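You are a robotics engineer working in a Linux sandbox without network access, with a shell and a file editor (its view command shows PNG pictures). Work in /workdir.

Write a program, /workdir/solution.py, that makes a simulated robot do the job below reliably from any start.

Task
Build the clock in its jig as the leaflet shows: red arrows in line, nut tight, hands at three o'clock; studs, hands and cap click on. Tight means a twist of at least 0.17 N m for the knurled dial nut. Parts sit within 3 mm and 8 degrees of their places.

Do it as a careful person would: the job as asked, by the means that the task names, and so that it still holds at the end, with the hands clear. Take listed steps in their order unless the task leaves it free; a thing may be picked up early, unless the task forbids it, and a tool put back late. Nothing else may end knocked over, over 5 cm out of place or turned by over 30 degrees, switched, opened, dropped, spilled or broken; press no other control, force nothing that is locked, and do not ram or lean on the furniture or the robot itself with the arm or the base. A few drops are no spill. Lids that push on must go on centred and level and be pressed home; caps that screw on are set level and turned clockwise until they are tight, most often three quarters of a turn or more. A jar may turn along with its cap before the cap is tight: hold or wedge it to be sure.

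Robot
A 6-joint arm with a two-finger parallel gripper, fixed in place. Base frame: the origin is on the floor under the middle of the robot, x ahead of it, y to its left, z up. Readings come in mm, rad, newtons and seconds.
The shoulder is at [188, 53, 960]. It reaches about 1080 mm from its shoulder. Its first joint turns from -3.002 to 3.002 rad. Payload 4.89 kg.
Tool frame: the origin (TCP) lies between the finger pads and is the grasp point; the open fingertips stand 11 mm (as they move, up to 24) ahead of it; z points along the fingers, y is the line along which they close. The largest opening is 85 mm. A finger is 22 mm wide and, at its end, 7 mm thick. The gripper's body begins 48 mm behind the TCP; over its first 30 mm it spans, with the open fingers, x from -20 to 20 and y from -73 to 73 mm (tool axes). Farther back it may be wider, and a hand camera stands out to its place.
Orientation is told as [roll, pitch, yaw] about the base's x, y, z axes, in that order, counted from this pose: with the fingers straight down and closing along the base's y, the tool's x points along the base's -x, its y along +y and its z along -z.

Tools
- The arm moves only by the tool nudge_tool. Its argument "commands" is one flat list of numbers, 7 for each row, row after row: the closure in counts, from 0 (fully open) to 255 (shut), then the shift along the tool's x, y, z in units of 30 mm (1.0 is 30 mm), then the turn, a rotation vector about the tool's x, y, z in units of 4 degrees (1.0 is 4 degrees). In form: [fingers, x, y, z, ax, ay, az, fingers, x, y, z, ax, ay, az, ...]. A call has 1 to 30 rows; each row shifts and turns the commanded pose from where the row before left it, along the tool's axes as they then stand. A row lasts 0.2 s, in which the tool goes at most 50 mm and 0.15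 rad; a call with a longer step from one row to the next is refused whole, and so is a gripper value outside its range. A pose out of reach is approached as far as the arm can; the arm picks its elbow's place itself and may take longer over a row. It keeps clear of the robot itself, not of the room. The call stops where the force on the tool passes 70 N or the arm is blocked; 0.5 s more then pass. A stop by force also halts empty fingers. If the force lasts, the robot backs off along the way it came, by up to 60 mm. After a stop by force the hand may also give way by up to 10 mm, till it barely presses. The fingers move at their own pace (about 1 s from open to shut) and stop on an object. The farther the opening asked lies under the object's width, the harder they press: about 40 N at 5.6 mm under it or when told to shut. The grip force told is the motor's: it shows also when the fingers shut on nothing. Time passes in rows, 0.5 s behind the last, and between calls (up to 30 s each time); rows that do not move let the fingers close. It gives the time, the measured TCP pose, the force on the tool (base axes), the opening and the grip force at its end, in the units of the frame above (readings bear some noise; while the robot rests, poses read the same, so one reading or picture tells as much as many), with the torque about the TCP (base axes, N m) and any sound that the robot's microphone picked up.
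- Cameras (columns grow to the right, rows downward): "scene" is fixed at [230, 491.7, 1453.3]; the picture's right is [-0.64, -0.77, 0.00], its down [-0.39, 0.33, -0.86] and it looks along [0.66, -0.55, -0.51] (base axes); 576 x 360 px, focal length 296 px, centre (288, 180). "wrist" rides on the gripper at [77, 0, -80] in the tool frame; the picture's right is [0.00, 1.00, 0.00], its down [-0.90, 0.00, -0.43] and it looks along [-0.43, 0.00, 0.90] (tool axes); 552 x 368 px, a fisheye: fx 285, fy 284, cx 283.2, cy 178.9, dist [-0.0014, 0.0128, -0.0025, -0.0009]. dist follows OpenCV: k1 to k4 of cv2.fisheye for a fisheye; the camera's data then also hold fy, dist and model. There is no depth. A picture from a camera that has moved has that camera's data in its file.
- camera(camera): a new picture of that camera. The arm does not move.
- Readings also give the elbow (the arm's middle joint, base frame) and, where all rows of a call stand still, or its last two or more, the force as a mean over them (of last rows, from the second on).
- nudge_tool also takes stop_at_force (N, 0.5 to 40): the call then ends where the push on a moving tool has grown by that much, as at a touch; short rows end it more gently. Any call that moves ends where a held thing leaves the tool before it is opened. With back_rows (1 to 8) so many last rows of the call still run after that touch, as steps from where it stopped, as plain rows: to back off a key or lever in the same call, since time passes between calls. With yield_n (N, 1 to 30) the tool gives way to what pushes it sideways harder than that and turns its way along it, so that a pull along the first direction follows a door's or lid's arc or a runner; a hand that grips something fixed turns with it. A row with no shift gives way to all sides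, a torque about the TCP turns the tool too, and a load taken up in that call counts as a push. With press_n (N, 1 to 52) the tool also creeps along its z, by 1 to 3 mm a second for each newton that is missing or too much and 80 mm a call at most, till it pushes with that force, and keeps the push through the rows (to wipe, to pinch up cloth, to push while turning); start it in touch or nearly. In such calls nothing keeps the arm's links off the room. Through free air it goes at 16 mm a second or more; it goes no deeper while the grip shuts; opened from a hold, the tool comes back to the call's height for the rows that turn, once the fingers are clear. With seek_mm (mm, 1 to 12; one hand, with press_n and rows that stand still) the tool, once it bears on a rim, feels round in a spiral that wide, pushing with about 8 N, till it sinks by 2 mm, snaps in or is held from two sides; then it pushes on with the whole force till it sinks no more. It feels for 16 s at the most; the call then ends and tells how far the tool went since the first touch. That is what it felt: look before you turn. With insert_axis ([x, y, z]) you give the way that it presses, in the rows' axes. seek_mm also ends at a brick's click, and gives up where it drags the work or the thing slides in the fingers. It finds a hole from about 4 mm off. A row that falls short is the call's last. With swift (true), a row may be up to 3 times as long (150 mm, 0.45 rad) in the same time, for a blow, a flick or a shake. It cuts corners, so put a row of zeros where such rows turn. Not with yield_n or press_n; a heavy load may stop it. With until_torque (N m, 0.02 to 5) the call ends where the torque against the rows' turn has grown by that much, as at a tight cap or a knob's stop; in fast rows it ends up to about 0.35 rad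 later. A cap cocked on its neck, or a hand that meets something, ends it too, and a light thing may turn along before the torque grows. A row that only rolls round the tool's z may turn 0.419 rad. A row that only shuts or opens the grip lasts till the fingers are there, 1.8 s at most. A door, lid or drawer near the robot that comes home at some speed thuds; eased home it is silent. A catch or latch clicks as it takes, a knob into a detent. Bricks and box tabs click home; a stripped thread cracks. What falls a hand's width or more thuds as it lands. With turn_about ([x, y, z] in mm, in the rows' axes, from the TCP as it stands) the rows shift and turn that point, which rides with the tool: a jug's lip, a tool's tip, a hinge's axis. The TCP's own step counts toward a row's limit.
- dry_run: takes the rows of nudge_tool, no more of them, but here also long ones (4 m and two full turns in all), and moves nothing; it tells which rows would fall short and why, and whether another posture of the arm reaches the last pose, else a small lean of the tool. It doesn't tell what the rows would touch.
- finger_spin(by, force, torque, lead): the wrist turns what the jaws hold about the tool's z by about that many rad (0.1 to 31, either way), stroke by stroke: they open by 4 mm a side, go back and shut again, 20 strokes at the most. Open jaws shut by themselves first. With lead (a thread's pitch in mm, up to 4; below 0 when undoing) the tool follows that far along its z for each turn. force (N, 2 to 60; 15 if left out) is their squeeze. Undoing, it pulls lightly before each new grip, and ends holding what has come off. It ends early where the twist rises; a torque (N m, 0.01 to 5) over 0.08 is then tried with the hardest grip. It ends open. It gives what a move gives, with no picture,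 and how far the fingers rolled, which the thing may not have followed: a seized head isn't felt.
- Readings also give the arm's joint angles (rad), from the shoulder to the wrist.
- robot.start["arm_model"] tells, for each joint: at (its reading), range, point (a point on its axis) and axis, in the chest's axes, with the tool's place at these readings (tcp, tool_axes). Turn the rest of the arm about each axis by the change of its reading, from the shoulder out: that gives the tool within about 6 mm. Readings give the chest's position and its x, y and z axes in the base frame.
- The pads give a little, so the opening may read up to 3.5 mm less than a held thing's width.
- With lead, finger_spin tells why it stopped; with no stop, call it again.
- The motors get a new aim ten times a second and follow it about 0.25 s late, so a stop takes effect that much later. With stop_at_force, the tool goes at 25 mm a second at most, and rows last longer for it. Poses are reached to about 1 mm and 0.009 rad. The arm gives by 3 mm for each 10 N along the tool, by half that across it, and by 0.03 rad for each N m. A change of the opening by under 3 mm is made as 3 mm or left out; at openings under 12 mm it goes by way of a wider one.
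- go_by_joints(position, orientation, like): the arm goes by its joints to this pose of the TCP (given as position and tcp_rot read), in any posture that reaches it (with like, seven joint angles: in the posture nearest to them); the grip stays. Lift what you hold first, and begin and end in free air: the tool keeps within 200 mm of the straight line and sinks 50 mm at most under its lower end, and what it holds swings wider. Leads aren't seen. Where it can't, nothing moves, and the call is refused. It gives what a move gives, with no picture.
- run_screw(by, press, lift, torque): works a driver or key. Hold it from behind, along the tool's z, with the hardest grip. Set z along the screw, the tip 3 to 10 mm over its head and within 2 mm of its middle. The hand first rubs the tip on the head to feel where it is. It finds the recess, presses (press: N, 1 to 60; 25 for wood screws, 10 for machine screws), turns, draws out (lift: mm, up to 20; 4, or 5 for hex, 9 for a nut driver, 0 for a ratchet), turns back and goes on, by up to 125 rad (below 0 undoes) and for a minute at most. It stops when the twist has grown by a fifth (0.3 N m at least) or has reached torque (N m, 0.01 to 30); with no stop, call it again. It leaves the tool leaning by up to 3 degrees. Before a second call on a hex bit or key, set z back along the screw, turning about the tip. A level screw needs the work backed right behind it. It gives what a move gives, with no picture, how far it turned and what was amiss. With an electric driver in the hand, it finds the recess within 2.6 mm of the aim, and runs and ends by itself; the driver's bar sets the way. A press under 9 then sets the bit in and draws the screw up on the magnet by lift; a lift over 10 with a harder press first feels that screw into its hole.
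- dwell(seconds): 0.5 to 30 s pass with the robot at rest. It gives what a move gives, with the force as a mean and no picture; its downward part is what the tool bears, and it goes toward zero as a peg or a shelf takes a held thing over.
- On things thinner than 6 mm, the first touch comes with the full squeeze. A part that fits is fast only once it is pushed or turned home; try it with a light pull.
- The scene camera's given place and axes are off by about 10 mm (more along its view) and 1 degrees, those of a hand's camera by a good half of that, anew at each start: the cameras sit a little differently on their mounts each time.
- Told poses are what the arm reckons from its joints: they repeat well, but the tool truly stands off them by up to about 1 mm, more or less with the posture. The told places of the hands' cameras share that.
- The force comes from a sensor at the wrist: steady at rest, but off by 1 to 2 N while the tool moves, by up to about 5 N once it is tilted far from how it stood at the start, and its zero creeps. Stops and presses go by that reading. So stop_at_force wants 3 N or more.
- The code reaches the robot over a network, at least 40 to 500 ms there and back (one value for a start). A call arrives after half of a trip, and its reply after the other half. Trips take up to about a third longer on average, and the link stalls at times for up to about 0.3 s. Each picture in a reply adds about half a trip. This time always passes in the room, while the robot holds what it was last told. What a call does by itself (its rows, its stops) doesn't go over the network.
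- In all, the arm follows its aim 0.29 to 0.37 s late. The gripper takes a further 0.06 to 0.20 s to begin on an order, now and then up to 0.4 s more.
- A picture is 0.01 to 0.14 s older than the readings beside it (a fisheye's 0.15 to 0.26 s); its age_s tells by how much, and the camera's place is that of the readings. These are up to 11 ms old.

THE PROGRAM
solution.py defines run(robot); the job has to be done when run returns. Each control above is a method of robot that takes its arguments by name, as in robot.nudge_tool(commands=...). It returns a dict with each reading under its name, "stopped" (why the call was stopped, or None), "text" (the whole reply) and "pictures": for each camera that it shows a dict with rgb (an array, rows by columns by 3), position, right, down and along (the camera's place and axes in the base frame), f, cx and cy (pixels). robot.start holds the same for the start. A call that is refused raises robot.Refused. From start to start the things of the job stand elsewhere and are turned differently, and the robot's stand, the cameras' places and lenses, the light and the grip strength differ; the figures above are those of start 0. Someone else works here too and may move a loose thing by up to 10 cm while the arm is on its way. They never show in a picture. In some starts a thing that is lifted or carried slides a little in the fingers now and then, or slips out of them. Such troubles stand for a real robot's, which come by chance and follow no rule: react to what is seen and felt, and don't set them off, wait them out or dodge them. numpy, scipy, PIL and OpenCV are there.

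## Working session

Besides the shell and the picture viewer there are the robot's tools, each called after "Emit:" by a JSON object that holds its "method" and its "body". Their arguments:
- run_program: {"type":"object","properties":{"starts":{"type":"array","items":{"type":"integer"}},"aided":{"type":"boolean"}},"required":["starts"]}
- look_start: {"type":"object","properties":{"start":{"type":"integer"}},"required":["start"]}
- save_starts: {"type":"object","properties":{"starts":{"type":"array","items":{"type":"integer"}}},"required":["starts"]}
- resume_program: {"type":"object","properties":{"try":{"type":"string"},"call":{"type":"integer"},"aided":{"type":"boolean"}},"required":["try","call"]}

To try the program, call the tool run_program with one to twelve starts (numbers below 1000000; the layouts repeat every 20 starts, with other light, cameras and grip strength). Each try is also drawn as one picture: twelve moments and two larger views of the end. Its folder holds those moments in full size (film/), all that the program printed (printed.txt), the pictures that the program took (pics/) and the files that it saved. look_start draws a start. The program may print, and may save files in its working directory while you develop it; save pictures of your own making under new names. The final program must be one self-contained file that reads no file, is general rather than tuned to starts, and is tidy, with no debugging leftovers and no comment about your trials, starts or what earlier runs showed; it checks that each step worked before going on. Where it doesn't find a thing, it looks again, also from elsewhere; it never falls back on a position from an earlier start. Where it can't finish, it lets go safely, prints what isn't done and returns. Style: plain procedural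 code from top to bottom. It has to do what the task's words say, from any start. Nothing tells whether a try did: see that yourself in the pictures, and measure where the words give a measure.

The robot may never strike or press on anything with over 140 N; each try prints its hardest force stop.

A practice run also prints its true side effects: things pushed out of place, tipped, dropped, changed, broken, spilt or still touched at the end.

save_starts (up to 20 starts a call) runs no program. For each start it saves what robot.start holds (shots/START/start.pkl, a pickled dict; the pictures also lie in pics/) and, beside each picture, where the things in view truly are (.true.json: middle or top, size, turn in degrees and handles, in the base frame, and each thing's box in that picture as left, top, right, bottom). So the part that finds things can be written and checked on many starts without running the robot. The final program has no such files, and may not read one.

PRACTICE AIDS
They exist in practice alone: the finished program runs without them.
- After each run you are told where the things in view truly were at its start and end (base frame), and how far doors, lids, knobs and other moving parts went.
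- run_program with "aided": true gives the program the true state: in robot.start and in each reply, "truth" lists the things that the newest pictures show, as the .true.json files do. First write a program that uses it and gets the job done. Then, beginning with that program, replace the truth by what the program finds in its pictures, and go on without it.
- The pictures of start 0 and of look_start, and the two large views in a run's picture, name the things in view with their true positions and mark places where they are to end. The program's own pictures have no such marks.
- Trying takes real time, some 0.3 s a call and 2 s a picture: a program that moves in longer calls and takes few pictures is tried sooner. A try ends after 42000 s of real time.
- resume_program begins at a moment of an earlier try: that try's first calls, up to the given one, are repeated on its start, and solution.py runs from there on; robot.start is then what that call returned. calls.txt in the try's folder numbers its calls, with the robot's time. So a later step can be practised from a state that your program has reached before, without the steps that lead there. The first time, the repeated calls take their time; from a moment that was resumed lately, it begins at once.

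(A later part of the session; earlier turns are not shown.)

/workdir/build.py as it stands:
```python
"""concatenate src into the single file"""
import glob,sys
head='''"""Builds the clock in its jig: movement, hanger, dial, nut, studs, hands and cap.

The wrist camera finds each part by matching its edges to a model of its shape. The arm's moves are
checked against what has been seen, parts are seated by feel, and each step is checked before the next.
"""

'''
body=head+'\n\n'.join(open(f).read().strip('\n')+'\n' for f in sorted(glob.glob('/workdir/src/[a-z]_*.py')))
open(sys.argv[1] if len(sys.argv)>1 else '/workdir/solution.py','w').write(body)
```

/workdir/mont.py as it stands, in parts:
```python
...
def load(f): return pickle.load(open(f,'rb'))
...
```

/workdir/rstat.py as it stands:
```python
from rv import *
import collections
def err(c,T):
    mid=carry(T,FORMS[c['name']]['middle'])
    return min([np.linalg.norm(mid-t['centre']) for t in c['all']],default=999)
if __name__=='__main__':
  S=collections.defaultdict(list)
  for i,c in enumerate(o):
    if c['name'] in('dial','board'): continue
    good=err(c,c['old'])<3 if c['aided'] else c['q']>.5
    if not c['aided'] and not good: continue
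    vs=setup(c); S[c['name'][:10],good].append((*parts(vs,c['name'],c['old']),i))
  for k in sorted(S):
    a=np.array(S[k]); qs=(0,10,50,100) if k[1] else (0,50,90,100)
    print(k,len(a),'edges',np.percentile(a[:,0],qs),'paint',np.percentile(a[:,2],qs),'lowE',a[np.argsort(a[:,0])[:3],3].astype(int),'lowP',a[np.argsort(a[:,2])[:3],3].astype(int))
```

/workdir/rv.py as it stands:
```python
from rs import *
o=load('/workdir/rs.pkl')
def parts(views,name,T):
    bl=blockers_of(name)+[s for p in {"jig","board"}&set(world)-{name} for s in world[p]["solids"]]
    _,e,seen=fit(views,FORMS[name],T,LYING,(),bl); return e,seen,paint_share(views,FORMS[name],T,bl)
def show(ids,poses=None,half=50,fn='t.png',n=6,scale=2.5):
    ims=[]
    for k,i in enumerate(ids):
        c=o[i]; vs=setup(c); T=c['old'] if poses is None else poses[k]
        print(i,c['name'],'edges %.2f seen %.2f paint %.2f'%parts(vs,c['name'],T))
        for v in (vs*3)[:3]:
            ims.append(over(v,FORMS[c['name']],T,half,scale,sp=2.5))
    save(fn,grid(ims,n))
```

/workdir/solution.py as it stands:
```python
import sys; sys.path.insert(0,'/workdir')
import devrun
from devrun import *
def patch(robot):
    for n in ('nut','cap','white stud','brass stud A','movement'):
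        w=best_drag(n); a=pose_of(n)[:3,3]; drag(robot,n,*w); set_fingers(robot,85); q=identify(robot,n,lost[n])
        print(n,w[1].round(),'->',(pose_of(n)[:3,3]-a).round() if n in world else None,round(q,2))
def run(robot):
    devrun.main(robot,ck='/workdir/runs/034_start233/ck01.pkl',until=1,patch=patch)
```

```bash
cd /workdir && cat src/h_handling.py
```

```text
# ---------------------------------------------------------------- taking, carrying and setting down


def correct(robot, goal):
    """Move by what is missing to the goal; the arm takes its aim in whole millimetres. False if nothing is."""
    missing = np.round(0.8 * (goal[:3, 3] - arm["tool"][:3, 3]))
    if not missing.any() and angle_between(arm["tool"], goal) < 0.6:
        return False
    go(robot, stepped(arm["aim"], np.r_[missing, turn_between(arm["tool"], goal)]), step=10, turn=4)
    return True


def descend(robot, goal, step=2):
    """Go straight down to the goal's height, or until something is touched twice. Returns the height that is left."""
    for tries in range(6):
        before = arm["tool"][2, 3]
        arrived = go(robot, raised(arm["aim"], goal[2, 3] - before), step=step, stop_at_force=5)
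        left = arm["tool"][2, 3] - goal[2, 3]
        if arrived or left < 2 or (tries and before - arm["tool"][2, 3] < 1):
            break
        step = 1
    return left


def rise(robot, by):
    if not go(robot, raised(arm["aim"], by), step=9):
        raise Setback(f"the arm was stopped as it rose ({arm['reply']['stopped']})")


def push_down(robot, force, rows=6, **options):
    """Press straight down with a force, and then ease off."""
    down = (-arm["aim"][2, :3]).tolist()
    follow(robot, [arm["aim"]] * rows, press_n=force, insert_axis=down, **options)
    if still_held():
        follow(robot, [arm["aim"]] * 6, press_n=3, insert_axis=down)


def sight_again(robot, name, spread):
    """Make sure that a part is still in its place, and take its pose from here."""
    T, quality = likeness([look(robot)], name, pose_of(name), spread, expected=True)
    if quality < 0.2 or gap(T, pose_of(name)) > (6 if quality > 0.5 else 3):
        forget(name)
        raise Setback(f"the {name} is no longer where it was")
    remember(name, FORMS[name], T)


def hold(name, grip, looks=()):
    """Note how a part sits in the fingers, and the pictures that show it so."""
    arm.update(held=name, grip=grip, load=filling(FORMS[name], grip), looks=list(looks))
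    if not looks:
        arm["first_grip"] = grip


def empty_hand():
    lost[arm["held"]] = arm["tool"] @ arm["grip"]
    arm.update(held=None, grip=None, load=(), width=-1.0)


def shut_on(robot, name, grip, width, exact=True):
    set_fingers(robot, 0)
    forget(name)
    if not (width - 4.5 < opening() < width + 4 or (not exact and opening() > 3)):
        missed = opening()
        shunned.append(arm["tool"])
        set_fingers(robot, max(missed, width) + 8)
        raise Setback(f"the fingers closed to {missed} mm on the {name}")
    hold(name, grip)
    handled.add(name)
    arm.update(width=opening(), snapped=False)


def let_go(robot):
    set_fingers(robot, arm["width"] + 7)
    empty_hand()


def still_held():
    return opening() > arm["width"] / 2


def ends_seen(view, form, T):
    """How well a picture bears out those edges of a held part that move when it slides."""
    trace = trace_edges(view, form, T, 2)
    return support([dict(trace, weight=trace["weight"] * trace["across"][:, 1] ** 2)]) if trace else 0.0


def dial_in_hand(view):
    """The held dial shows edge-on, as a strip. The strip's two ends tell where its middle is."""
    eye, middle = eye_of(view), carry(arm["grip"], DIAL["middle"])
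    angles = np.radians(np.arange(-66, 16, 0.1))
    lines = np.array([np.c_[eye[0] + 160 * np.sin(angles), y + 0 * angles, eye[2] + 160 * np.cos(angles)] for y in (-1, 0, 1)])
    colours = sample(view["smooth"], project(view, lines)).mean(axis=0)
    step = np.linalg.norm(np.roll(colours, 2, 0) - np.roll(colours, -2, 0), axis=1) / (np.linalg.norm(colours, axis=1) + 30)
    edge = step / (step + 0.1)
    shifts = np.array(list(product(np.arange(-4, 4.1, 0.2), [0], np.arange(-4, 14.1, 0.2))))
    x, _, z = (middle + shifts - eye).T
    merit = -0.02 * shifts[:, 0] ** 2 - 0.01 * abs(shifts[:, 2])
    for side in (1, -1):
        within = np.max([np.roll(edge, side * k) for k in range(7, 40)], axis=0)
        merit += np.interp(np.arctan2(x, z) + side * np.arcsin(85 / np.hypot(x, z)), angles, edge - 0.7 * within)
    if arm["looks"] and merit.max() < merit[np.linalg.norm(shifts, axis=1) < 0.9].max() + 0.2:
        return arm["grip"]
    return shifted(arm["grip"], shifts[merit.argmax()])


def on_the_pads(form, T):
    """Whether a part at this pose in the tool's frame would still be held."""
    corners = form["solids"][0]["corners"]
    widths = corners @ arm["first_grip"][1, :3]
    x, _, z = carry(T, corners[widths > widths.max() - 0.1]).T
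    return x.min() < 11 and x.max() > -11 and z.min() < fingertip(arm["width"]) + 0.5


def check_grip(view):
    """See how the part sits in the fingers.

    The camera rides with the part and tells little along its line of sight. So the part is taken to sit
    about as it was grasped, unless a slide or swing under its weight fits the picture clearly better.
    """
    name, first = arm["held"], arm["first_grip"]
    if not still_held():
        raise Setback(f"the {name} has slipped out")
    form = FORMS[name]
    view = dict(view, told=inverse(view["tool"]) @ view["told"], tool=np.eye(4), down=unit(-view["tool"][2, :3] * [1, 0, 1]))
    looks = arm["looks"] + [view]
    if name == "dial":
        return hold(name, dial_in_hand(view), looks)
    turns = [0.1] * 3 if form["turned"] else [0.5, 1, 1]
    best = fit(looks, form, first, [0.8, 0.4, 0.15, *turns], (4, 3, 2, 2))[0]
    best_merit = ends_seen(view, form, best) - 0.02 * gap(best, first) ** 2
    tips, paint = (0, 0, fingertip(arm["width"]) - 4), paint_share([view], form, best)
    swings = [0] if form["turned"] else [0, -8, 8, -16, 16, -25, 25]
    downs = [view["down"]] + [other["down"] for other in looks[-2:-1] if other["down"] @ view["down"] < 0.9]
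    for down, slide, swing in product(downs, range(0, 13, 2), swings):
        guess = shifted(turned_about(tips, (0, 1, 0), swing) @ arm["grip"], slide * down)
        free = [0.15, 0.4, 1.5, turns[0], 3 if swing else 0.1, turns[2]]
        T = fit([view], form, guess, free, (3, 2, 2), axes=np.c_[cross((0, 1, 0), down), (0, 1, 0), down])[0]
        merit = ends_seen(view, form, T) - 0.12 - 0.004 * slide - 0.06 * bool(swing)
        slid = (T - first)[:3, 3] @ down > 2.2 or angle_between(T, first) > 4
        if merit > best_merit and slid and on_the_pads(form, T) and paint_share([view], form, T) >= 0.85 * paint - 0.05:
            best, best_merit, looks = T, merit, []
    hold(name, best, looks)


def pick(robot, name, grasp):
    set_fingers(robot, grasp["open"])
    travel(robot, raised(pose_of(name) @ grasp["tool"], 35))
    sight_again(robot, name, [1.5, 1.5, 0.3, 0.3, 0.3, 2])
    tool = pose_of(name) @ grasp["tool"]
    correct(robot, raised(tool, 35))
    if descend(robot, tool) > 3:
        forget(name)
        shunned.append(tool)
        raise Setback(f"the fingers met something over the {name}")
    off = (inverse(arm["tool"]) @ tool)[:3, 3] * [1, 0, 1]
    shut_on(robot, name, pose(off) @ grasp["grip"], grasp["width"], grasp["exact"])
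    rise(robot, 45)
    if grasp["exact"]:
        check_grip(look(robot))


def put_down(robot):
    """Lay the held part on a free spot."""
    name = arm["held"]
    goals = parking_goals(name, arm["grip"], arm["width"], free_spots(name, arm["tool"][:3, 3]))
    goal, room, _ = best_goal(name, arm["grip"], arm["width"], goals)
    if room < -20:
        raise Setback(f"there is no place for the {name}")
    tool = goal @ inverse(arm["grip"])
    travel(robot, raised(tool, 25))
    descend(robot, raised(tool, -2))
    let_go(robot)
    rise(robot, 40)


def drag(robot, name, tool, shift):
    """Press lightly on a part with the shut fingertips and draw it along."""
    set_fingers(robot, 0)
    travel(robot, raised(tool, 35))
    sight_again(robot, name, [1.5, 1.5, 0.3, 0.3, 0.3, 2])
    correct(robot, raised(tool, 35))
    handled.add(name)
    shunned.append(tool)
    forget(name)
    descend(robot, raised(tool, -2))
    go(robot, raised(arm["aim"], -1.5))
    go(robot, shifted(arm["aim"], shift), step=3, stop_at_force=12)
    lost[name] = shifted(lost[name], (arm["tool"] - tool)[:3, 3] * [1, 1, 0])
    rise(robot, 40)


def lay_dial(robot, seat, bearing):
    poses = dial_release_poses(arm["aim"], seat, bearing)
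    set_fingers(robot, 14)
    empty_hand()
    lost["dial"] = seat
    follow(robot, poses, [counts_for(min(DIAL_GAP, 14 + i)) for i in range(len(poses))])
    rise(robot, 60)


def put_dial_back(robot):
    """Lay the held dial where it was taken: on the bare table it could not be picked up again."""
    bearing = heading(inverse(arm["grip"])[:3, 3])
    tool = dial_over_seat(lost["dial"], bearing) @ inverse(arm["grip"])
    travel(robot, raised(tool, 40))
    descend(robot, tool)
    lay_dial(robot, lost["dial"], bearing)


def track(views, names, spread, blockers):
    """Shift these things, as one, to where the pictures show them."""
    frame = pose_of(names[0])
    whole = shape([part for name in names for part in placed(world[name]["form"], inverse(frame) @ pose_of(name))], 1.2, 0.4)
    T, quality, _ = fit(views, whole, frame, spread, (5, 3, 2, 2), [*blockers, *solids_but("room", *names)])
    if quality > 0.3:
        for name in names:
            remember(name, world[name]["form"], T @ inverse(frame) @ pose_of(name))
    return quality


def track_clock(views, blockers=()):
    """Follow the clock as the pictures show it from here.

    It has some play in its jig, but until the dial is on, a single picture may show too little of it to tell.
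    """
    if "dial" not in built:
        track(views, ["jig", *built], [1, 1, 0.2, 0.02, 0.02, 0.02], blockers)
    if "dial" in built or (built and len(views) > 1):
        track(views, built, [1.5, 1.5, 0.4, 0.05, 0.05, 2], blockers)


def hover(robot, goal_of, height):
    """Hold the part exactly this high over the pose that goal_of() gives. Returns the tool's pose down there."""
    travel(robot, raised(goal_of() @ inverse(arm["grip"]), height + 20))
    for turn in range(4):
        view = look(robot)
        check_grip(view)
        track_clock([view], placed(FORMS[arm["held"]], view["tool"] @ arm["grip"]))
        home = goal_of() @ inverse(arm["grip"])
        if turn == 3 or not correct(robot, raised(home, height)):
            return home


def lower_into_place(robot, home, slack):
    """Lower the held part until it is within slack of home, feeling for the hole where it bears on a rim."""
    for _ in range(3):
        if descend(robot, home, 1) <= slack or arm["snapped"] or not still_held():
            break
        push_down(robot, 8, rows=2, seek_mm=2)
        if arm["tool"][2, 3] - home[2, 3] <= slack or np.linalg.norm((arm["tool"] - home)[:2, 3]) > 3.5:
            break
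    return still_held() and (arm["snapped"] or arm["tool"][2, 3] - home[2, 3] <= slack)


def feel_for_hole(robot, home, slack):
    """Lower a held stud. Where its peg bears on the dial, lift it and try a little aside: dragging it would twist it."""
    along, across = unit(home[:3, 2] * [1, 1, 0]), unit(home[:3, 1] * [1, 1, 0])
    touches = []
    for a, b in ((0, 0), (1, 0), (-1, 0), (0, 1), (0, -1), (2, 0), (-2, 0), (1, 1), (-1, -1), (1, -1), (-1, 1)):
        if touches:
            rise(robot, max(touches) - touches[-1] + 3)
            place = home[:3, 3] + 1.1 * (a * along + b * across)
            go(robot, shifted(arm["aim"], np.round(place - arm["tool"][:3, 3]) * [1, 1, 0]))
        touches.append(descend(robot, home, 1))
        sunk = touches[-1] <= slack or touches[-1] < min(max(touches) - 3.3, slack + 2.5)
        if sunk or arm["snapped"] or not still_held():
            return still_held()
    return False


def recover(robot):
    """After a setback: back off upward, put down what is still held, and unfold the wrist."""
    rest(robot)
    arm["aim"] = arm["tool"]
    if arm["held"] and not still_held():
        empty_hand()
    go(robot, raised(arm["aim"], np.clip(900 - arm["aim"][2, 3], 5, 50)), step=5, stop_at_force=15)
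    if arm["held"] == "dial":
        put_dial_back(robot)
    elif arm["held"]:
        put_down(robot)
    fold_wrist(robot, 1)
```

```bash
cd /workdir && cat src/i_steps.py
```

```text
# ---------------------------------------------------------------- the steps of the job


def from_the_clock(point):
    return np.linalg.norm((point - pose_of("jig")[:3, 3])[:2])


def ways_in_the_clock(name, views):
    """Poses in which a part may have come down in or near its seat."""
    seat = seats(name)[0][0]
    if "stud" in name:
        return [raised(pose(hole), up) for hole in free_holes(name, STUD_HOLES) for up in (0, 3)]
    heights = dict(movement=(0, 9), hanger=(0, 8, 20), dial=(0, 10), nut=(0, 2, 5.7, 9, 12, 19)).get(name, (0, 3, 7, 14))
    turns = [0] if FORMS[name]["turned"] else range(0, 360, 10)
    ways = [raised(seat, height) @ pose(yaw=turn) for height in heights for turn in turns]
    if name == "hanger":
        x, y = seat[:2, 3]
        ways += [T for T, _ in search(views, HANGER, [(pose(18 * UP), 19, turns)], (x - 90, x + 90, y - 90, y + 90), 1.0, 4)]
    return ways


def look_at_seat(robot, name, enough=0.55):
    """See whether and how a part sits in the clock. Any way but the right one needs a likeness of enough."""
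    seat, spread = seats(name)[0][0], [2, 2, 2, 3, 3, 5]
    set_fingers(robot, 85)
    views = close_views(robot, name, seat, (-60, 60))
    track_clock(views, placed(FORMS[name], seat))
    T, quality = likeness(views, name, seats(name)[0][0], spread, expected=True)
    if quality < 0.45 or name == "nut":
        found = [likeness(views, name, guess, spread, (6, 4, 2), True) for guess in ways_in_the_clock(name, views)]
        T, quality = likeness(views, name, max(found, key=lambda pair: pair[1])[0], spread, (3, 2), True)
        if quality < enough:
            return
    remember(name, FORMS[name], T)


def check_nut_on_thread():
    """A nut that lies upside down slides past its thread, down to the dial."""
    T = pose_of("nut")
    if from_the_clock(T[:3, 3]) < 4 and T[2, 2] > 0 and T[2, 3] < DIAL_FACE + NUT_ON_THREAD / 2:
        remember("nut", NUT, turned_over(T))


def seek(robot, name):
    """Look for a thing round about its last place, and then all over the table."""
    set_fingers(robot, 85)
    place = lost.get(name, pose_of("jig"))[:3, 3] * [1, 1, 0] + TABLE * UP
    low = [*FORMS, "jig", "dial rest"]
    take_stock(robot, [name], [view for turn in (-60, 60) for view in look_at(robot, place, 250, turn, 5, but=low)])
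    if name not in world:
        lost.pop(name, None)


def find(robot, name):
    """Make sure of where the part is that comes next."""
    near_clock = name in lost and from_the_clock(lost[name][:3, 3]) < 100
    if name not in world and near_clock:
        look_at_seat(robot, name)
    if name not in world:
        seek(robot, name)
    if name not in world and near_clock:
        look_at_seat(robot, name, 0.35)
    if name not in world:
        raise DeadEnd(f"the {name} is not to be seen")


def park(robot, name):
    """Move a part to a free spot, where it can be taken from any side, and turn it toward its usual rest.

    A part that can't be grasped where it lies is only dragged some way toward the open.
    """
    spots = free_spots(name, middle_of(name))
    grasps = [dict(grasp, cost=grasp["cost"] + way_to_lay(name, grasp["grip"], grasp["width"])[1])
              for grasp in exact_grasps(name) + rough_grasps(name) if (pose_of(name) @ grasp["tool"])[2, 2] < -0.2]
    grasp, _ = best_grasp(name, grasps, lambda grasp: parking_goals(name, grasp["grip"], grasp["width"], spots))
    if grasp:
        pick(robot, name, grasp)
        put_down(robot)
        if not grasp["exact"]:
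            shunned.append(arm["tool"])
    elif way_out := best_drag(name):
        drag(robot, name, *way_out)
    else:
        forget(name)
        raise Setback(f"there is no room to take the {name}")
    set_fingers(robot, 85)
    identify(robot, name, lost[name])


def clear_jig(robot, but):
    """Move away the small parts that lie where the clock is to be."""
    for _ in range(12):
        for name in loose_things():
            if name in lost and name not in world and name != but:
                seek(robot, name)
        near = [name for name in loose_things() if name in world and name not in ("board", "dial", "movement", but)
                and from_the_clock(middle_of(name)) < 105 + FORMS[name]["size"]]
        if not near:
            return
        park(robot, max(near, key=lambda name: middle_of(name)[2]))
    raise Setback("the jig is not clear")


def height_over_seat(name):
    return pose_of(name)[2, 3] - seats(name)[0][0][2, 3]


def sits_right(name, degrees=5):
    """Whether a part is in its seat, or as near as it gets before it is pressed or screwed home."""
    T = pose_of(name)
    seat = min((goal for goal, _ in seats(name)), key=lambda goal: angle_between(goal, T))
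    loose = name == "nut" or "stud" in name
    return (np.linalg.norm((T - seat)[:2, 3]) < 3 and -2 < height_over_seat(name) < (8 if loose else 2.5)
            and tilt_of(T) < (12 if loose else 5)
            and (FORMS[name]["turned"] or abs(wrap(heading(T[:3, 0]) - heading(seat[:3, 0]))) < degrees))


def insert(robot, name):
    """Bring the held part into its seat and let go."""
    goal, room, _ = best_goal(name, arm["grip"], arm["width"], releases(name))
    if room < -2:
        raise Setback(f"the {name} does not sit well in the fingers")

    def goal_of():
        return min((T for T, _ in releases(name)), key=lambda T: angle_between(T, goal))

    height = 12 if name == "movement" else 9 if "stud" in name else SHAFT_TIP + 4 - goal[2, 3]
    for _ in range(3):
        home = hover(robot, goal_of, height)
        if (feel_for_hole if "stud" in name else lower_into_place)(robot, raised(home, -1.5), 3.5):
            break
        if not still_held():
            raise Setback(f"the {name} has slipped out")
        rise(robot, home[2, 3] + height + 10 - arm["tool"][2, 3])
    else:
        shunned.append(home)
        raise Setback(f"the {name} does not go into its place")
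    for force in (15, 30) if "hand" in name or name == "cap" else ():
        if not arm["snapped"]:
            push_down(robot, force)
    let_go(robot)
    rise(robot, 45)


def transfer(robot, name, least_room):
    """Take a part to its seat, or to a free spot if it needs a better grasp."""
    goals = releases(name)
    grasp, room = best_grasp(name, exact_grasps(name), lambda grasp: goals)
    if grasp is None or room < least_room:
        park(robot, name)
    else:
        pick(robot, name, grasp)
        insert(robot, name)


def take_dial(robot, bearing, flip):
    def pick_pose(raised_by=0):
        return dial_pick_pose(pose_of("dial"), bearing, flip, raised_by)

    back = pose((0, 0, -40))
    set_fingers(robot, DIAL_GAP)
    travel(robot, raised(pick_pose() @ back, 50))
    go(robot, pick_pose() @ back, step=10, stop_at_force=6)
    sight_again(robot, "dial", [1.5, 1.5, 0.3, 0.1, 0.1, 0.5])
    correct(robot, pick_pose() @ back)
    try:
        if not go(robot, arm["aim"] @ inverse(back), step=5, stop_at_force=4):
            raise Setback("the fingers met the dial's rim")
        follow(robot, [pick_pose(angle) for angle in range(1, 13)])
        lifted = [pick_pose(angle) for angle in np.linspace(13, DIAL_SLOPE, 7)]
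        shut_on(robot, "dial", inverse(rim_tool(bearing, flip)), 9)
    except Setback:
        go(robot, arm["aim"] @ back, step=8)
        raise
    follow(robot, lifted)
    arm["width"] = 6.0
    rise(robot, 70)
    check_grip(look(robot))


def transfer_dial(robot):
    side, bearing, flip, room = best_rim_grasp(pose_of("dial"), seats("dial")[0][0])
    if room < 0:
        raise Setback("there is no room to take the dial")
    fold_wrist(robot, side)
    take_dial(robot, bearing, flip)
    for _ in range(3):
        home = hover(robot, lambda: dial_over_seat(seats("dial")[0][0], bearing), SHAFT_TIP + 5 - 768 - DIAL_DROP)
        if lower_into_place(robot, home, 2.5):
            break
        rise(robot, 40)
    else:
        raise Setback("the dial does not go over the shaft")
    lay_dial(robot, seats("dial")[0][0], bearing)
    fold_wrist(robot, 1)


def seat_part(robot, name):
    for rounds in range(7):
        if "dial" not in built:
            clear_jig(robot, name)
        find(robot, name)
        if name == "nut":
            check_nut_on_thread()
        if sits_right(name):
            built.append(name)
            return
        if name == "dial":
            transfer_dial(robot)
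        else:
            transfer(robot, name, 1.5 if rounds == 0 else -2)
    raise Setback(f"the {name} is not in its place")


def upright_over(name, place, width):
    """An upright tool pose at a place in the clock, turned so that it has the most room."""
    poses = [hand_pose(place, heading(place - SHOULDER) + turn) for turn in (0, -30, 30, -60, 60, -90, 90, -120, 120)]
    touched = [name, "movement", "dial"]
    return max(poses, key=lambda T: room_along([T, raised(T, 10), raised(T, 30)], width, but=touched, enough=6))


def stand_over(robot, name, height, width):
    """Hold the upright hand exactly over a part in the clock, with its fingertips this high."""
    def goal():
        return upright_over(name, np.array([*pose_of(name)[:2, 3], height + fingertip(width)]), width)

    set_fingers(robot, width)
    travel(robot, raised(goal(), 15))
    track_clock([look(robot)])
    correct(robot, goal())


def tighten_nut(robot, name):
    grip_height = DIAL_FACE + 2.5 + fingertip(24)
    stand_over(robot, name, SHAFT_TIP + 3, 36)
    place = np.array([*arm["tool"][:2, 3], grip_height])
    if descend(robot, pose(place)) > 2:
        raise Setback("the fingers met something beside the nut")
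    for _ in range(9):
        reply = note(robot.finger_spin(by=6.28, force=20, torque=0.25, lead=1.0))
        arm.update(aim=arm["tool"], counts=counts_for(opening()))
        if reply["stopped"]:
            break
        correct(robot, hand_pose(place, heading(-arm["tool"][:3, 0])))
    tight = "torque asked" in str(reply["stopped"])
    rise(robot, 45)
    look_at_seat(robot, name)
    if not tight or pose_of(name)[2, 3] > DIAL_FACE + 1.5:
        raise Setback("the nut is not tight on the dial")


def press_home(robot, name):
    """Press a part with the fingertips until it clicks; they straddle the shaft where it sticks out."""
    top = pose_of(name)[2, 3] + FORMS[name]["corners"][:, 2].max()
    width = {"hour hand": 7, "minute hand": 6}.get(name, 0)
    stand_over(robot, name, top + 8 if width == 0 else SHAFT_TIP + 4, width)
    if descend(robot, pose((0, 0, top - 6 + fingertip(width)))) < 1:
        raise Setback(f"the fingertips did not meet the {name}")
    for force in (15, 30, 45, 52):
        if not arm["snapped"]:
            push_down(robot, force)
    rise(robot, 30)


def click_on(robot, name):
    """Seat a part and see that it clicks. Without a click, it has to be seen right down after the hardest push."""
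    if name in built:
        built.remove(name)
        if name in world:
            forget(name)
    seat_part(robot, name)
    if not arm["snapped"]:
        press_home(robot, name)
    if not arm["snapped"]:
        forget(name)
        built.remove(name)
        find(robot, name)
        if not sits_right(name) or height_over_seat(name) > 0.7:
            raise Setback(f"the {name} did not click")
        built.append(name)
    arm["snapped"] = False


def inspect(robot, name):
    """A last look at the clock."""
    set_fingers(robot, 85)
    views = close_views(robot, "dial", pose_of("dial"))
    track_clock(views)
    amiss = []
    for part in built[built.index("dial"):]:
        T, quality = likeness(views, part, pose_of(part), [1, 1, 1, 1, 1, 3], expected=True)
        remember(part, FORMS[part], T)
        if (quality < 0.25 and part != "nut") or not sits_right(part, 8):
            amiss.append(part)
    if amiss:
        raise DeadEnd(f"these parts do not look right: {', '.join(amiss)}")


def survey(robot, name):
    views = find_bench(robot)
    take_stock(robot, loose_things(), views + tour(robot, 0))


def check_table(robot, name):
    """Make sure of where all parts are: one that lay on the jig would be shut in under the dial."""
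    set_fingers(robot, 85)
    take_stock(robot, loose_things(), tour(robot, 0))


def attempt(robot, step, name):
    """Do a step, and after a setback begin it afresh."""
    for tries in range(8):
        try:
            if tries:
                recover(robot)
            if tries and built:
                set_fingers(robot, 85)
                track_clock(close_views(robot, "movement", pose_of("movement"), (-60, 60)))
            return step(robot, name)
        except DeadEnd:
            raise
        except (Setback, robot.Refused) as why:
            print(f"{name}: {why}")
    raise Setback(f"the {name} keeps failing")


def withdraw(robot):
    """Let go of what is still held, on the table if that can be done, and take the hand up and away."""
    try:
        recover(robot)
    except (Setback, robot.Refused):
        if arm["held"]:
            descend(robot, pose((0, 0, TABLE)), 4)
            let_go(robot)
    go(robot, raised(arm["aim"], np.clip(1000 - arm["aim"][2, 3], 1, 150)), stop_at_force=15)


STEPS = [(survey, "table"), (seat_part, "movement"), (seat_part, "hanger"), (check_table, "dial"),
         (seat_part, "dial"), (seat_part, "nut"), (tighten_nut, "nut"),
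         *[(click_on, name) for name in ["white stud", *BRASS_STUDS, "hour hand", "minute hand", "cap"]], (inspect, "clock")]


def run(robot):
    for store in (world, lost, built, handled, shunned):
        store.clear()
    arm.update(counts=0.0, held=None, grip=None, load=(), width=-1.0, snapped=False, offsets=[])
    note(robot.start)
    arm["aim"] = arm["tool"]
    for number, (step, name) in enumerate(STEPS):
        try:
            attempt(robot, step, name)
        except Setback as why:
            left = [name] if step is inspect else dict.fromkeys(part for _, part in STEPS[max(number, 1):-1])
            print(f"Stopped: {why}. Not done: {', '.join(left)}.")
            break
    else:
        print("The clock is built.")
    withdraw(robot)
```

```bash
cd /workdir && cat rtest.py; python3 build.py && awk 'length>130' solution.py | wc -l; awk 'length>125' solution.py | wc -l; python3 -c "
import pickle
"; sleep 400; cat rtest.out; ps aux | grep rtest | wc -l
```

```text
import os; os.environ['OMP_NUM_THREADS']=os.environ['OPENBLAS_NUM_THREADS']='1'
from rstat import *
import multiprocessing as mp
cv2.setNumThreads(1)
def one(i):
    c=o[i]; vs=setup(c); name=c['name']; f=FORMS[name]; t0=time.time()
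    T=c['old'] if name in('dial','board') else pose([*c['P'][:2],ground(c['P'])],37)@grounded(f,f['rests'][0])
    T,q=recognise(vs,name,T); return i,T,q,time.time()-t0
def report(R):
    for i,T,q,t in R:
        c=o[i]; e0,e1=err(c,c['old']),err(c,T); d=np.linalg.norm(carry(T-c['old'],FORMS[c['name']]['middle']))
        if c['aided']: odd=(e1<4.2 and q<.55) or (e1>=4.2 and (q>.36 or e0<4.2)) or (e0>4.2 and e1<4.2)
        else: odd=(c['q']>.5)!=(q>.5) or (q>.5 and d>1.5)
        if odd: print(i,c['d'][4:],c['name'],'old q %.2f e %.1f | new q %.2f e %.1f tilt %.0f'%(c['q'],e0,q,e1,tilt_of(T)),T[:3,3].round(),'%.0fs'%t)
    print('time',np.percentile([r[3] for r in R],(50,90,100)))
if __name__=='__main__':
    ids=eval(sys.argv[1]); ids=[i for i in ids if o[i]['name']!='dial' or o[i]['survey']]
    with mp.Pool(2) as p: R=p.map(one,ids,1)
    pickle.dump(R,open('rtest.pkl','wb')); report(R)
3
10
467 start213 hanger old q 0.23 e 10.3 | new q 0.58 e 1.8 tilt 22 [ 959. -610.  745.] 7s
487 start213 hanger old q 0.24 e 9.3 | new q 0.61 e 1.7 tilt 22 [ 959. -611.  745.] 108s
491 start213 hanger old q 0.23 e 10.5 | new q 0.59 e 1.7 tilt 22 [ 959. -611.  745.] 106s
665 start231 hanger old q 0.26 e 64.2 | new q 0.49 e 1.4 tilt 51 [ 674. -241.  755.] 45s
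time [ 51.41  64.81 108.18]
1
```

```bash
cd /workdir && python3 -c "
from rstat import *
R=pickle.load(open('rtest.pkl','rb'))
qs=[(round(q,2),round(err(o[i],T),1) if o[i]['aided'] else None,round(o[i]['q'],2)) for i,T,q,t in R]
print(len(qs)); print(sorted(qs,key=lambda a:-a[0]))
"; awk 'length>125 {print FILENAME": "FNR": "length}' src/*.py
```

```text
32
[(np.float64(0.61), np.float64(1.7), 0.24), (np.float64(0.59), np.float64(1.7), 0.23), (np.float64(0.58), np.float64(1.8), 0.23), (np.float64(0.49), np.float64(1.4), 0.26), (np.float64(0.34), np.float64(173.0), 0.25), (np.float64(0.34), np.float64(316.4), 0.26), (np.float64(0.33), np.float64(58.9), 0.28), (np.float64(0.33), np.float64(262.7), 0.25), (np.float64(0.32), np.float64(105.8), 0.29), (np.float64(0.29), np.float64(54.9), 0.33), (np.float64(0.29), np.float64(131.1), 0.22), (np.float64(0.28), np.float64(116.9), 0.36), (np.float64(0.28), np.float64(44.3), 0.24), (np.float64(0.27), np.float64(684.2), 0.25), (np.float64(0.27), np.float64(236.5), 0.26), (np.float64(0.26), np.float64(59.5), 0.22), (np.float64(0.25), np.float64(657.0), 0.27), (np.float64(0.25), np.float64(684.0), 0.28), (np.float64(0.25), np.float64(317.8), 0.24), (np.float64(0.24), np.float64(657.3), 0.28), (np.float64(0.24), np.float64(199.2), 0.22), (np.float64(0.24), np.float64(285.8), 0.24), (np.float64(0.22), np.float64(682.8), 0.26), (np.float64(0.22), 999, 0.19), (np.float64(0.21), 999, 0.18), (np.float64(0.2), np.float64(355.1), 0.22), (np.float64(0.18), 999, 0.18), (np.float64(0.17), 999, 0.19), (np.float64(0.1), 999, 0.17), (np.float64(0.1), 999, 0.19), (np.float64(0.09), 999, 0.19), (np.float64(0.0), np.float64(205.1), 0.21)]
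src/c_search.py: 105: 128
src/c_search.py: 118: 129
src/d_world.py: 106: 127
src/f_looking.py: 190: 127
src/f_looking.py: 263: 135
src/g_grasps.py: 63: 134
src/g_grasps.py: 71: 129
src/g_grasps.py: 89: 130
src/g_grasps.py: 225: 131
src/h_handling.py: 91: 127
```

```bash
cd /workdir && cat ed.py; awk 'length>120 {print FILENAME":"FNR": "$0}' src/*.py
```

```text
import re
def sub(f,a,b):
    f='/workdir/src/'+f.replace('.py','')+'.py'; s=open(f).read(); assert s.count(a)==1,(f,a,s.count(a)); open(f,'w').write(s.replace(a,b))
def rep(f,name,new):
    """replace a top-level function (up to the next top-level statement)"""
    f='/workdir/src/'+f.replace('.py','')+'.py'; s=open(f).read()
    m=re.search(r'^def %s\(.*?(?=^[^\s]|\Z)'%name,s,re.S|re.M); assert m,(f,name)
    new=new.strip('\n'); tail='\n\n\n' if m.end()<len(s) else '\n'
    open(f,'w').write(s[:m.start()]+(new+tail if new else '')+s[m.end():])
src/b_camera.py:13:     return dict(rgb=rgb, smooth=cv2.GaussianBlur(rgb.astype(np.float32), (0, 0), 0.6), told=told, tool=tool, opening=opening,
src/b_parts.py:10:     """rests: how it can lie, the usual way first; turn: the step of yaw in a search; turned: it is alike all round its z."""
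src/b_parts.py:48:                  [UPRIGHT, *[pose(pitch=tilt) @ pose(yaw=side) for tilt in (90, 124) for side in (0, 90, 180, 270)]], 10)
src/b_parts.py:60: NUT = shape([disc(11.85, 0, 9, paint=True), disc(5.1, 9, 9, weight=0.5), disc(5.1, 0, 0, weight=0.5, frame=UPSIDE_DOWN)],
src/b_parts.py:73: ROOM = shape([box(-232, 600, -800, 660, -60, -8), box(460, 600, -800, 900, -8, 600), box(-900, 600, -900, -700, -8, 900)])
src/c_fitting.py:35:     strength = np.linalg.norm(edge_strength((colours[:, 4:] - colours[:, :-4]), middle, level, shape["shading"]), axis=2)
src/c_fitting.py:70:     return sum((t["weight"] * t["trust"] * np.exp(-0.5 * (t["miss"] / 0.9) ** 2)).sum() for t in traces) / max(total, 1e-9)
src/c_search.py:60:     """Seen from above at one height over the ground, merged over the views: the edges' doubled directions, and the paint."""
src/c_search.py:63:     coarse = np.stack(np.meshgrid(x0 + cell * (np.arange(0, size[0], 8) + 3.5), y0 + cell * (np.arange(0, size[1], 8) + 3.5),
src/c_search.py:105:     np.add.at(template, (rows, columns), -np.c_[np.cos(doubled), np.sin(doubled), 0 * doubled] * weight[:, None] / weight.sum())
src/c_search.py:118:     return sum(cv2.filter2D(layer, -1, part, borderType=cv2.BORDER_CONSTANT) for layer, part in zip(layers, cv2.split(template)))
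src/d_world.py:106:             rooms = (near[:, :3] @ s["normals"].T - s["offsets"] - near[:, 3:]) * np.where(s["normals"][:, 2] > 0.95, above, 1)
src/e_motion.py:97:         upright = rolled_pose(SHOULDER * [1, 1, 0] + (540 + 100 * ahead[0]) * toward(bearing) + max(height, 880) * UP, ahead,
src/e_motion.py:119:         raise Setback(f"the arm was stopped on its way ({arm['reply']['stopped']})" if poses else "there is no clear way")
src/f_looking.py:49:         x = solve_robustly(lambda x: edge_misses(traces, stepped(jig, x[6:]), x[:6]), x, weight, 0 * x, spread, 0.5 * reach)
src/f_looking.py:118:     blockers = blockers_of(name) + [s for plate in {"jig", "board"} & set(world) - {name} for s in world[plate]["solids"]]
src/f_looking.py:131:     """For a search: the thing on the ground this way up, the height at which it shows best, and the yaws worth trying."""
src/f_looking.py:190:         found = search(views, form, ways_to_lean(name), area, 1.5, 1, 1.3, blockers, range(0, 22, 3)) if quality < 0.62 else []
src/f_looking.py:250:     """Make sure of where the loose things are; wanted ones that these pictures don't show are sought all over the table."""
src/f_looking.py:263:                 for T in candidates(views, name, barren[name][-6:], attempt > 1 or name in handled)[:len(missing) + 1 + bool(attempt)]:
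src/g_grasps.py:61:     skews = [(UP, skew) for skew in (0, -15, 15, -28, 28, -40, 40, -50, 50, -60, 60)] + [(along, -roll)] * int(abs(roll) > 8)
src/g_grasps.py:63:     for x, floor, spin, lean in product(np.arange(strip[:, 0].min() - 6, strip[:, 0].max() + 9, 5), (1, 5, 11), (0, 180), WIDE_LEANS):
src/g_grasps.py:71:                             open=min(85, 34 + 1.1 * abs(skew)), cost=cost + abs(skew) / 20, exact=False) for axis, skew in skews]
src/g_grasps.py:87:         spins = [(heading(T[:3, k]) + turn, 1.5 * (k != 1)) for k in range(3) if abs(T[2, k]) < 0.6 for turn in (90, 270)]
src/g_grasps.py:89:     for (spin, extra), lean, aside, floor in product(spins, WIDE_LEANS, (0, -6, 6), (1, 4, 12) if name == "movement" else (1, 4)):
src/g_grasps.py:96:             grasps += grasp_variants(inverse(T) @ pinch(point, np.ptp(span), spin, lean, aside), np.ptp(span), cost, False)
src/g_grasps.py:183:     """A pose of the shut fingertips on top of a part, and the shift by which they can drag it. None if there is none."""
src/g_grasps.py:222:     """Poses on the free spots for a part in this grip, with their costs. A stud is best taken with its head to the robot."""
src/g_grasps.py:225:     return [(T, cost + ("stud" in name) * max(0.0, 4 * T[:3, 2] @ toward(heading(T[:3, 3] - SHOULDER) - 15))) for T, cost in goals]
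src/g_grasps.py:263:     """The wrist's side, the bearing and the camera's side that leave most room on the rest and on the jig, and that room."""
src/g_grasps.py:272:             poses = picking + [start, raised(start, 50), raised(picking[-1], 60), raised(leaving[-1], 60)] + leaving[2::3]
src/h_handling.py:91:     lines = np.array([np.c_[eye[0] + 160 * np.sin(angles), y + 0 * angles, eye[2] + 160 * np.cos(angles)] for y in (-1, 0, 1)])
src/h_handling.py:93:     step = np.linalg.norm(np.roll(colours, 2, 0) - np.roll(colours, -2, 0), axis=1) / (np.linalg.norm(colours, axis=1) + 30)
src/h_handling.py:124:     view = dict(view, told=inverse(view["tool"]) @ view["told"], tool=np.eye(4), down=unit(-view["tool"][2, :3] * [1, 0, 1]))
src/h_handling.py:213:     whole = shape([part for name in names for part in placed(world[name]["form"], inverse(frame) @ pose_of(name))], 1.2, 0.4)
src/h_handling.py:256:     """Lower a held stud. Where its peg bears on the dial, lift it and try a little aside: dragging it would twist it."""
src/i_steps.py:13:     heights = dict(movement=(0, 9), hanger=(0, 8, 20), dial=(0, 10), nut=(0, 2, 5.7, 9, 12, 19)).get(name, (0, 3, 7, 14))
src/i_steps.py:18:         ways += [T for T, _ in search(views, HANGER, [(pose(18 * UP), 19, turns)], (x - 90, x + 90, y - 90, y + 90), 1.0, 4)]
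src/i_steps.py:340:          *[(click_on, name) for name in ["white stud", *BRASS_STUDS, "hour hand", "minute hand", "cap"]], (inspect, "clock")]
```

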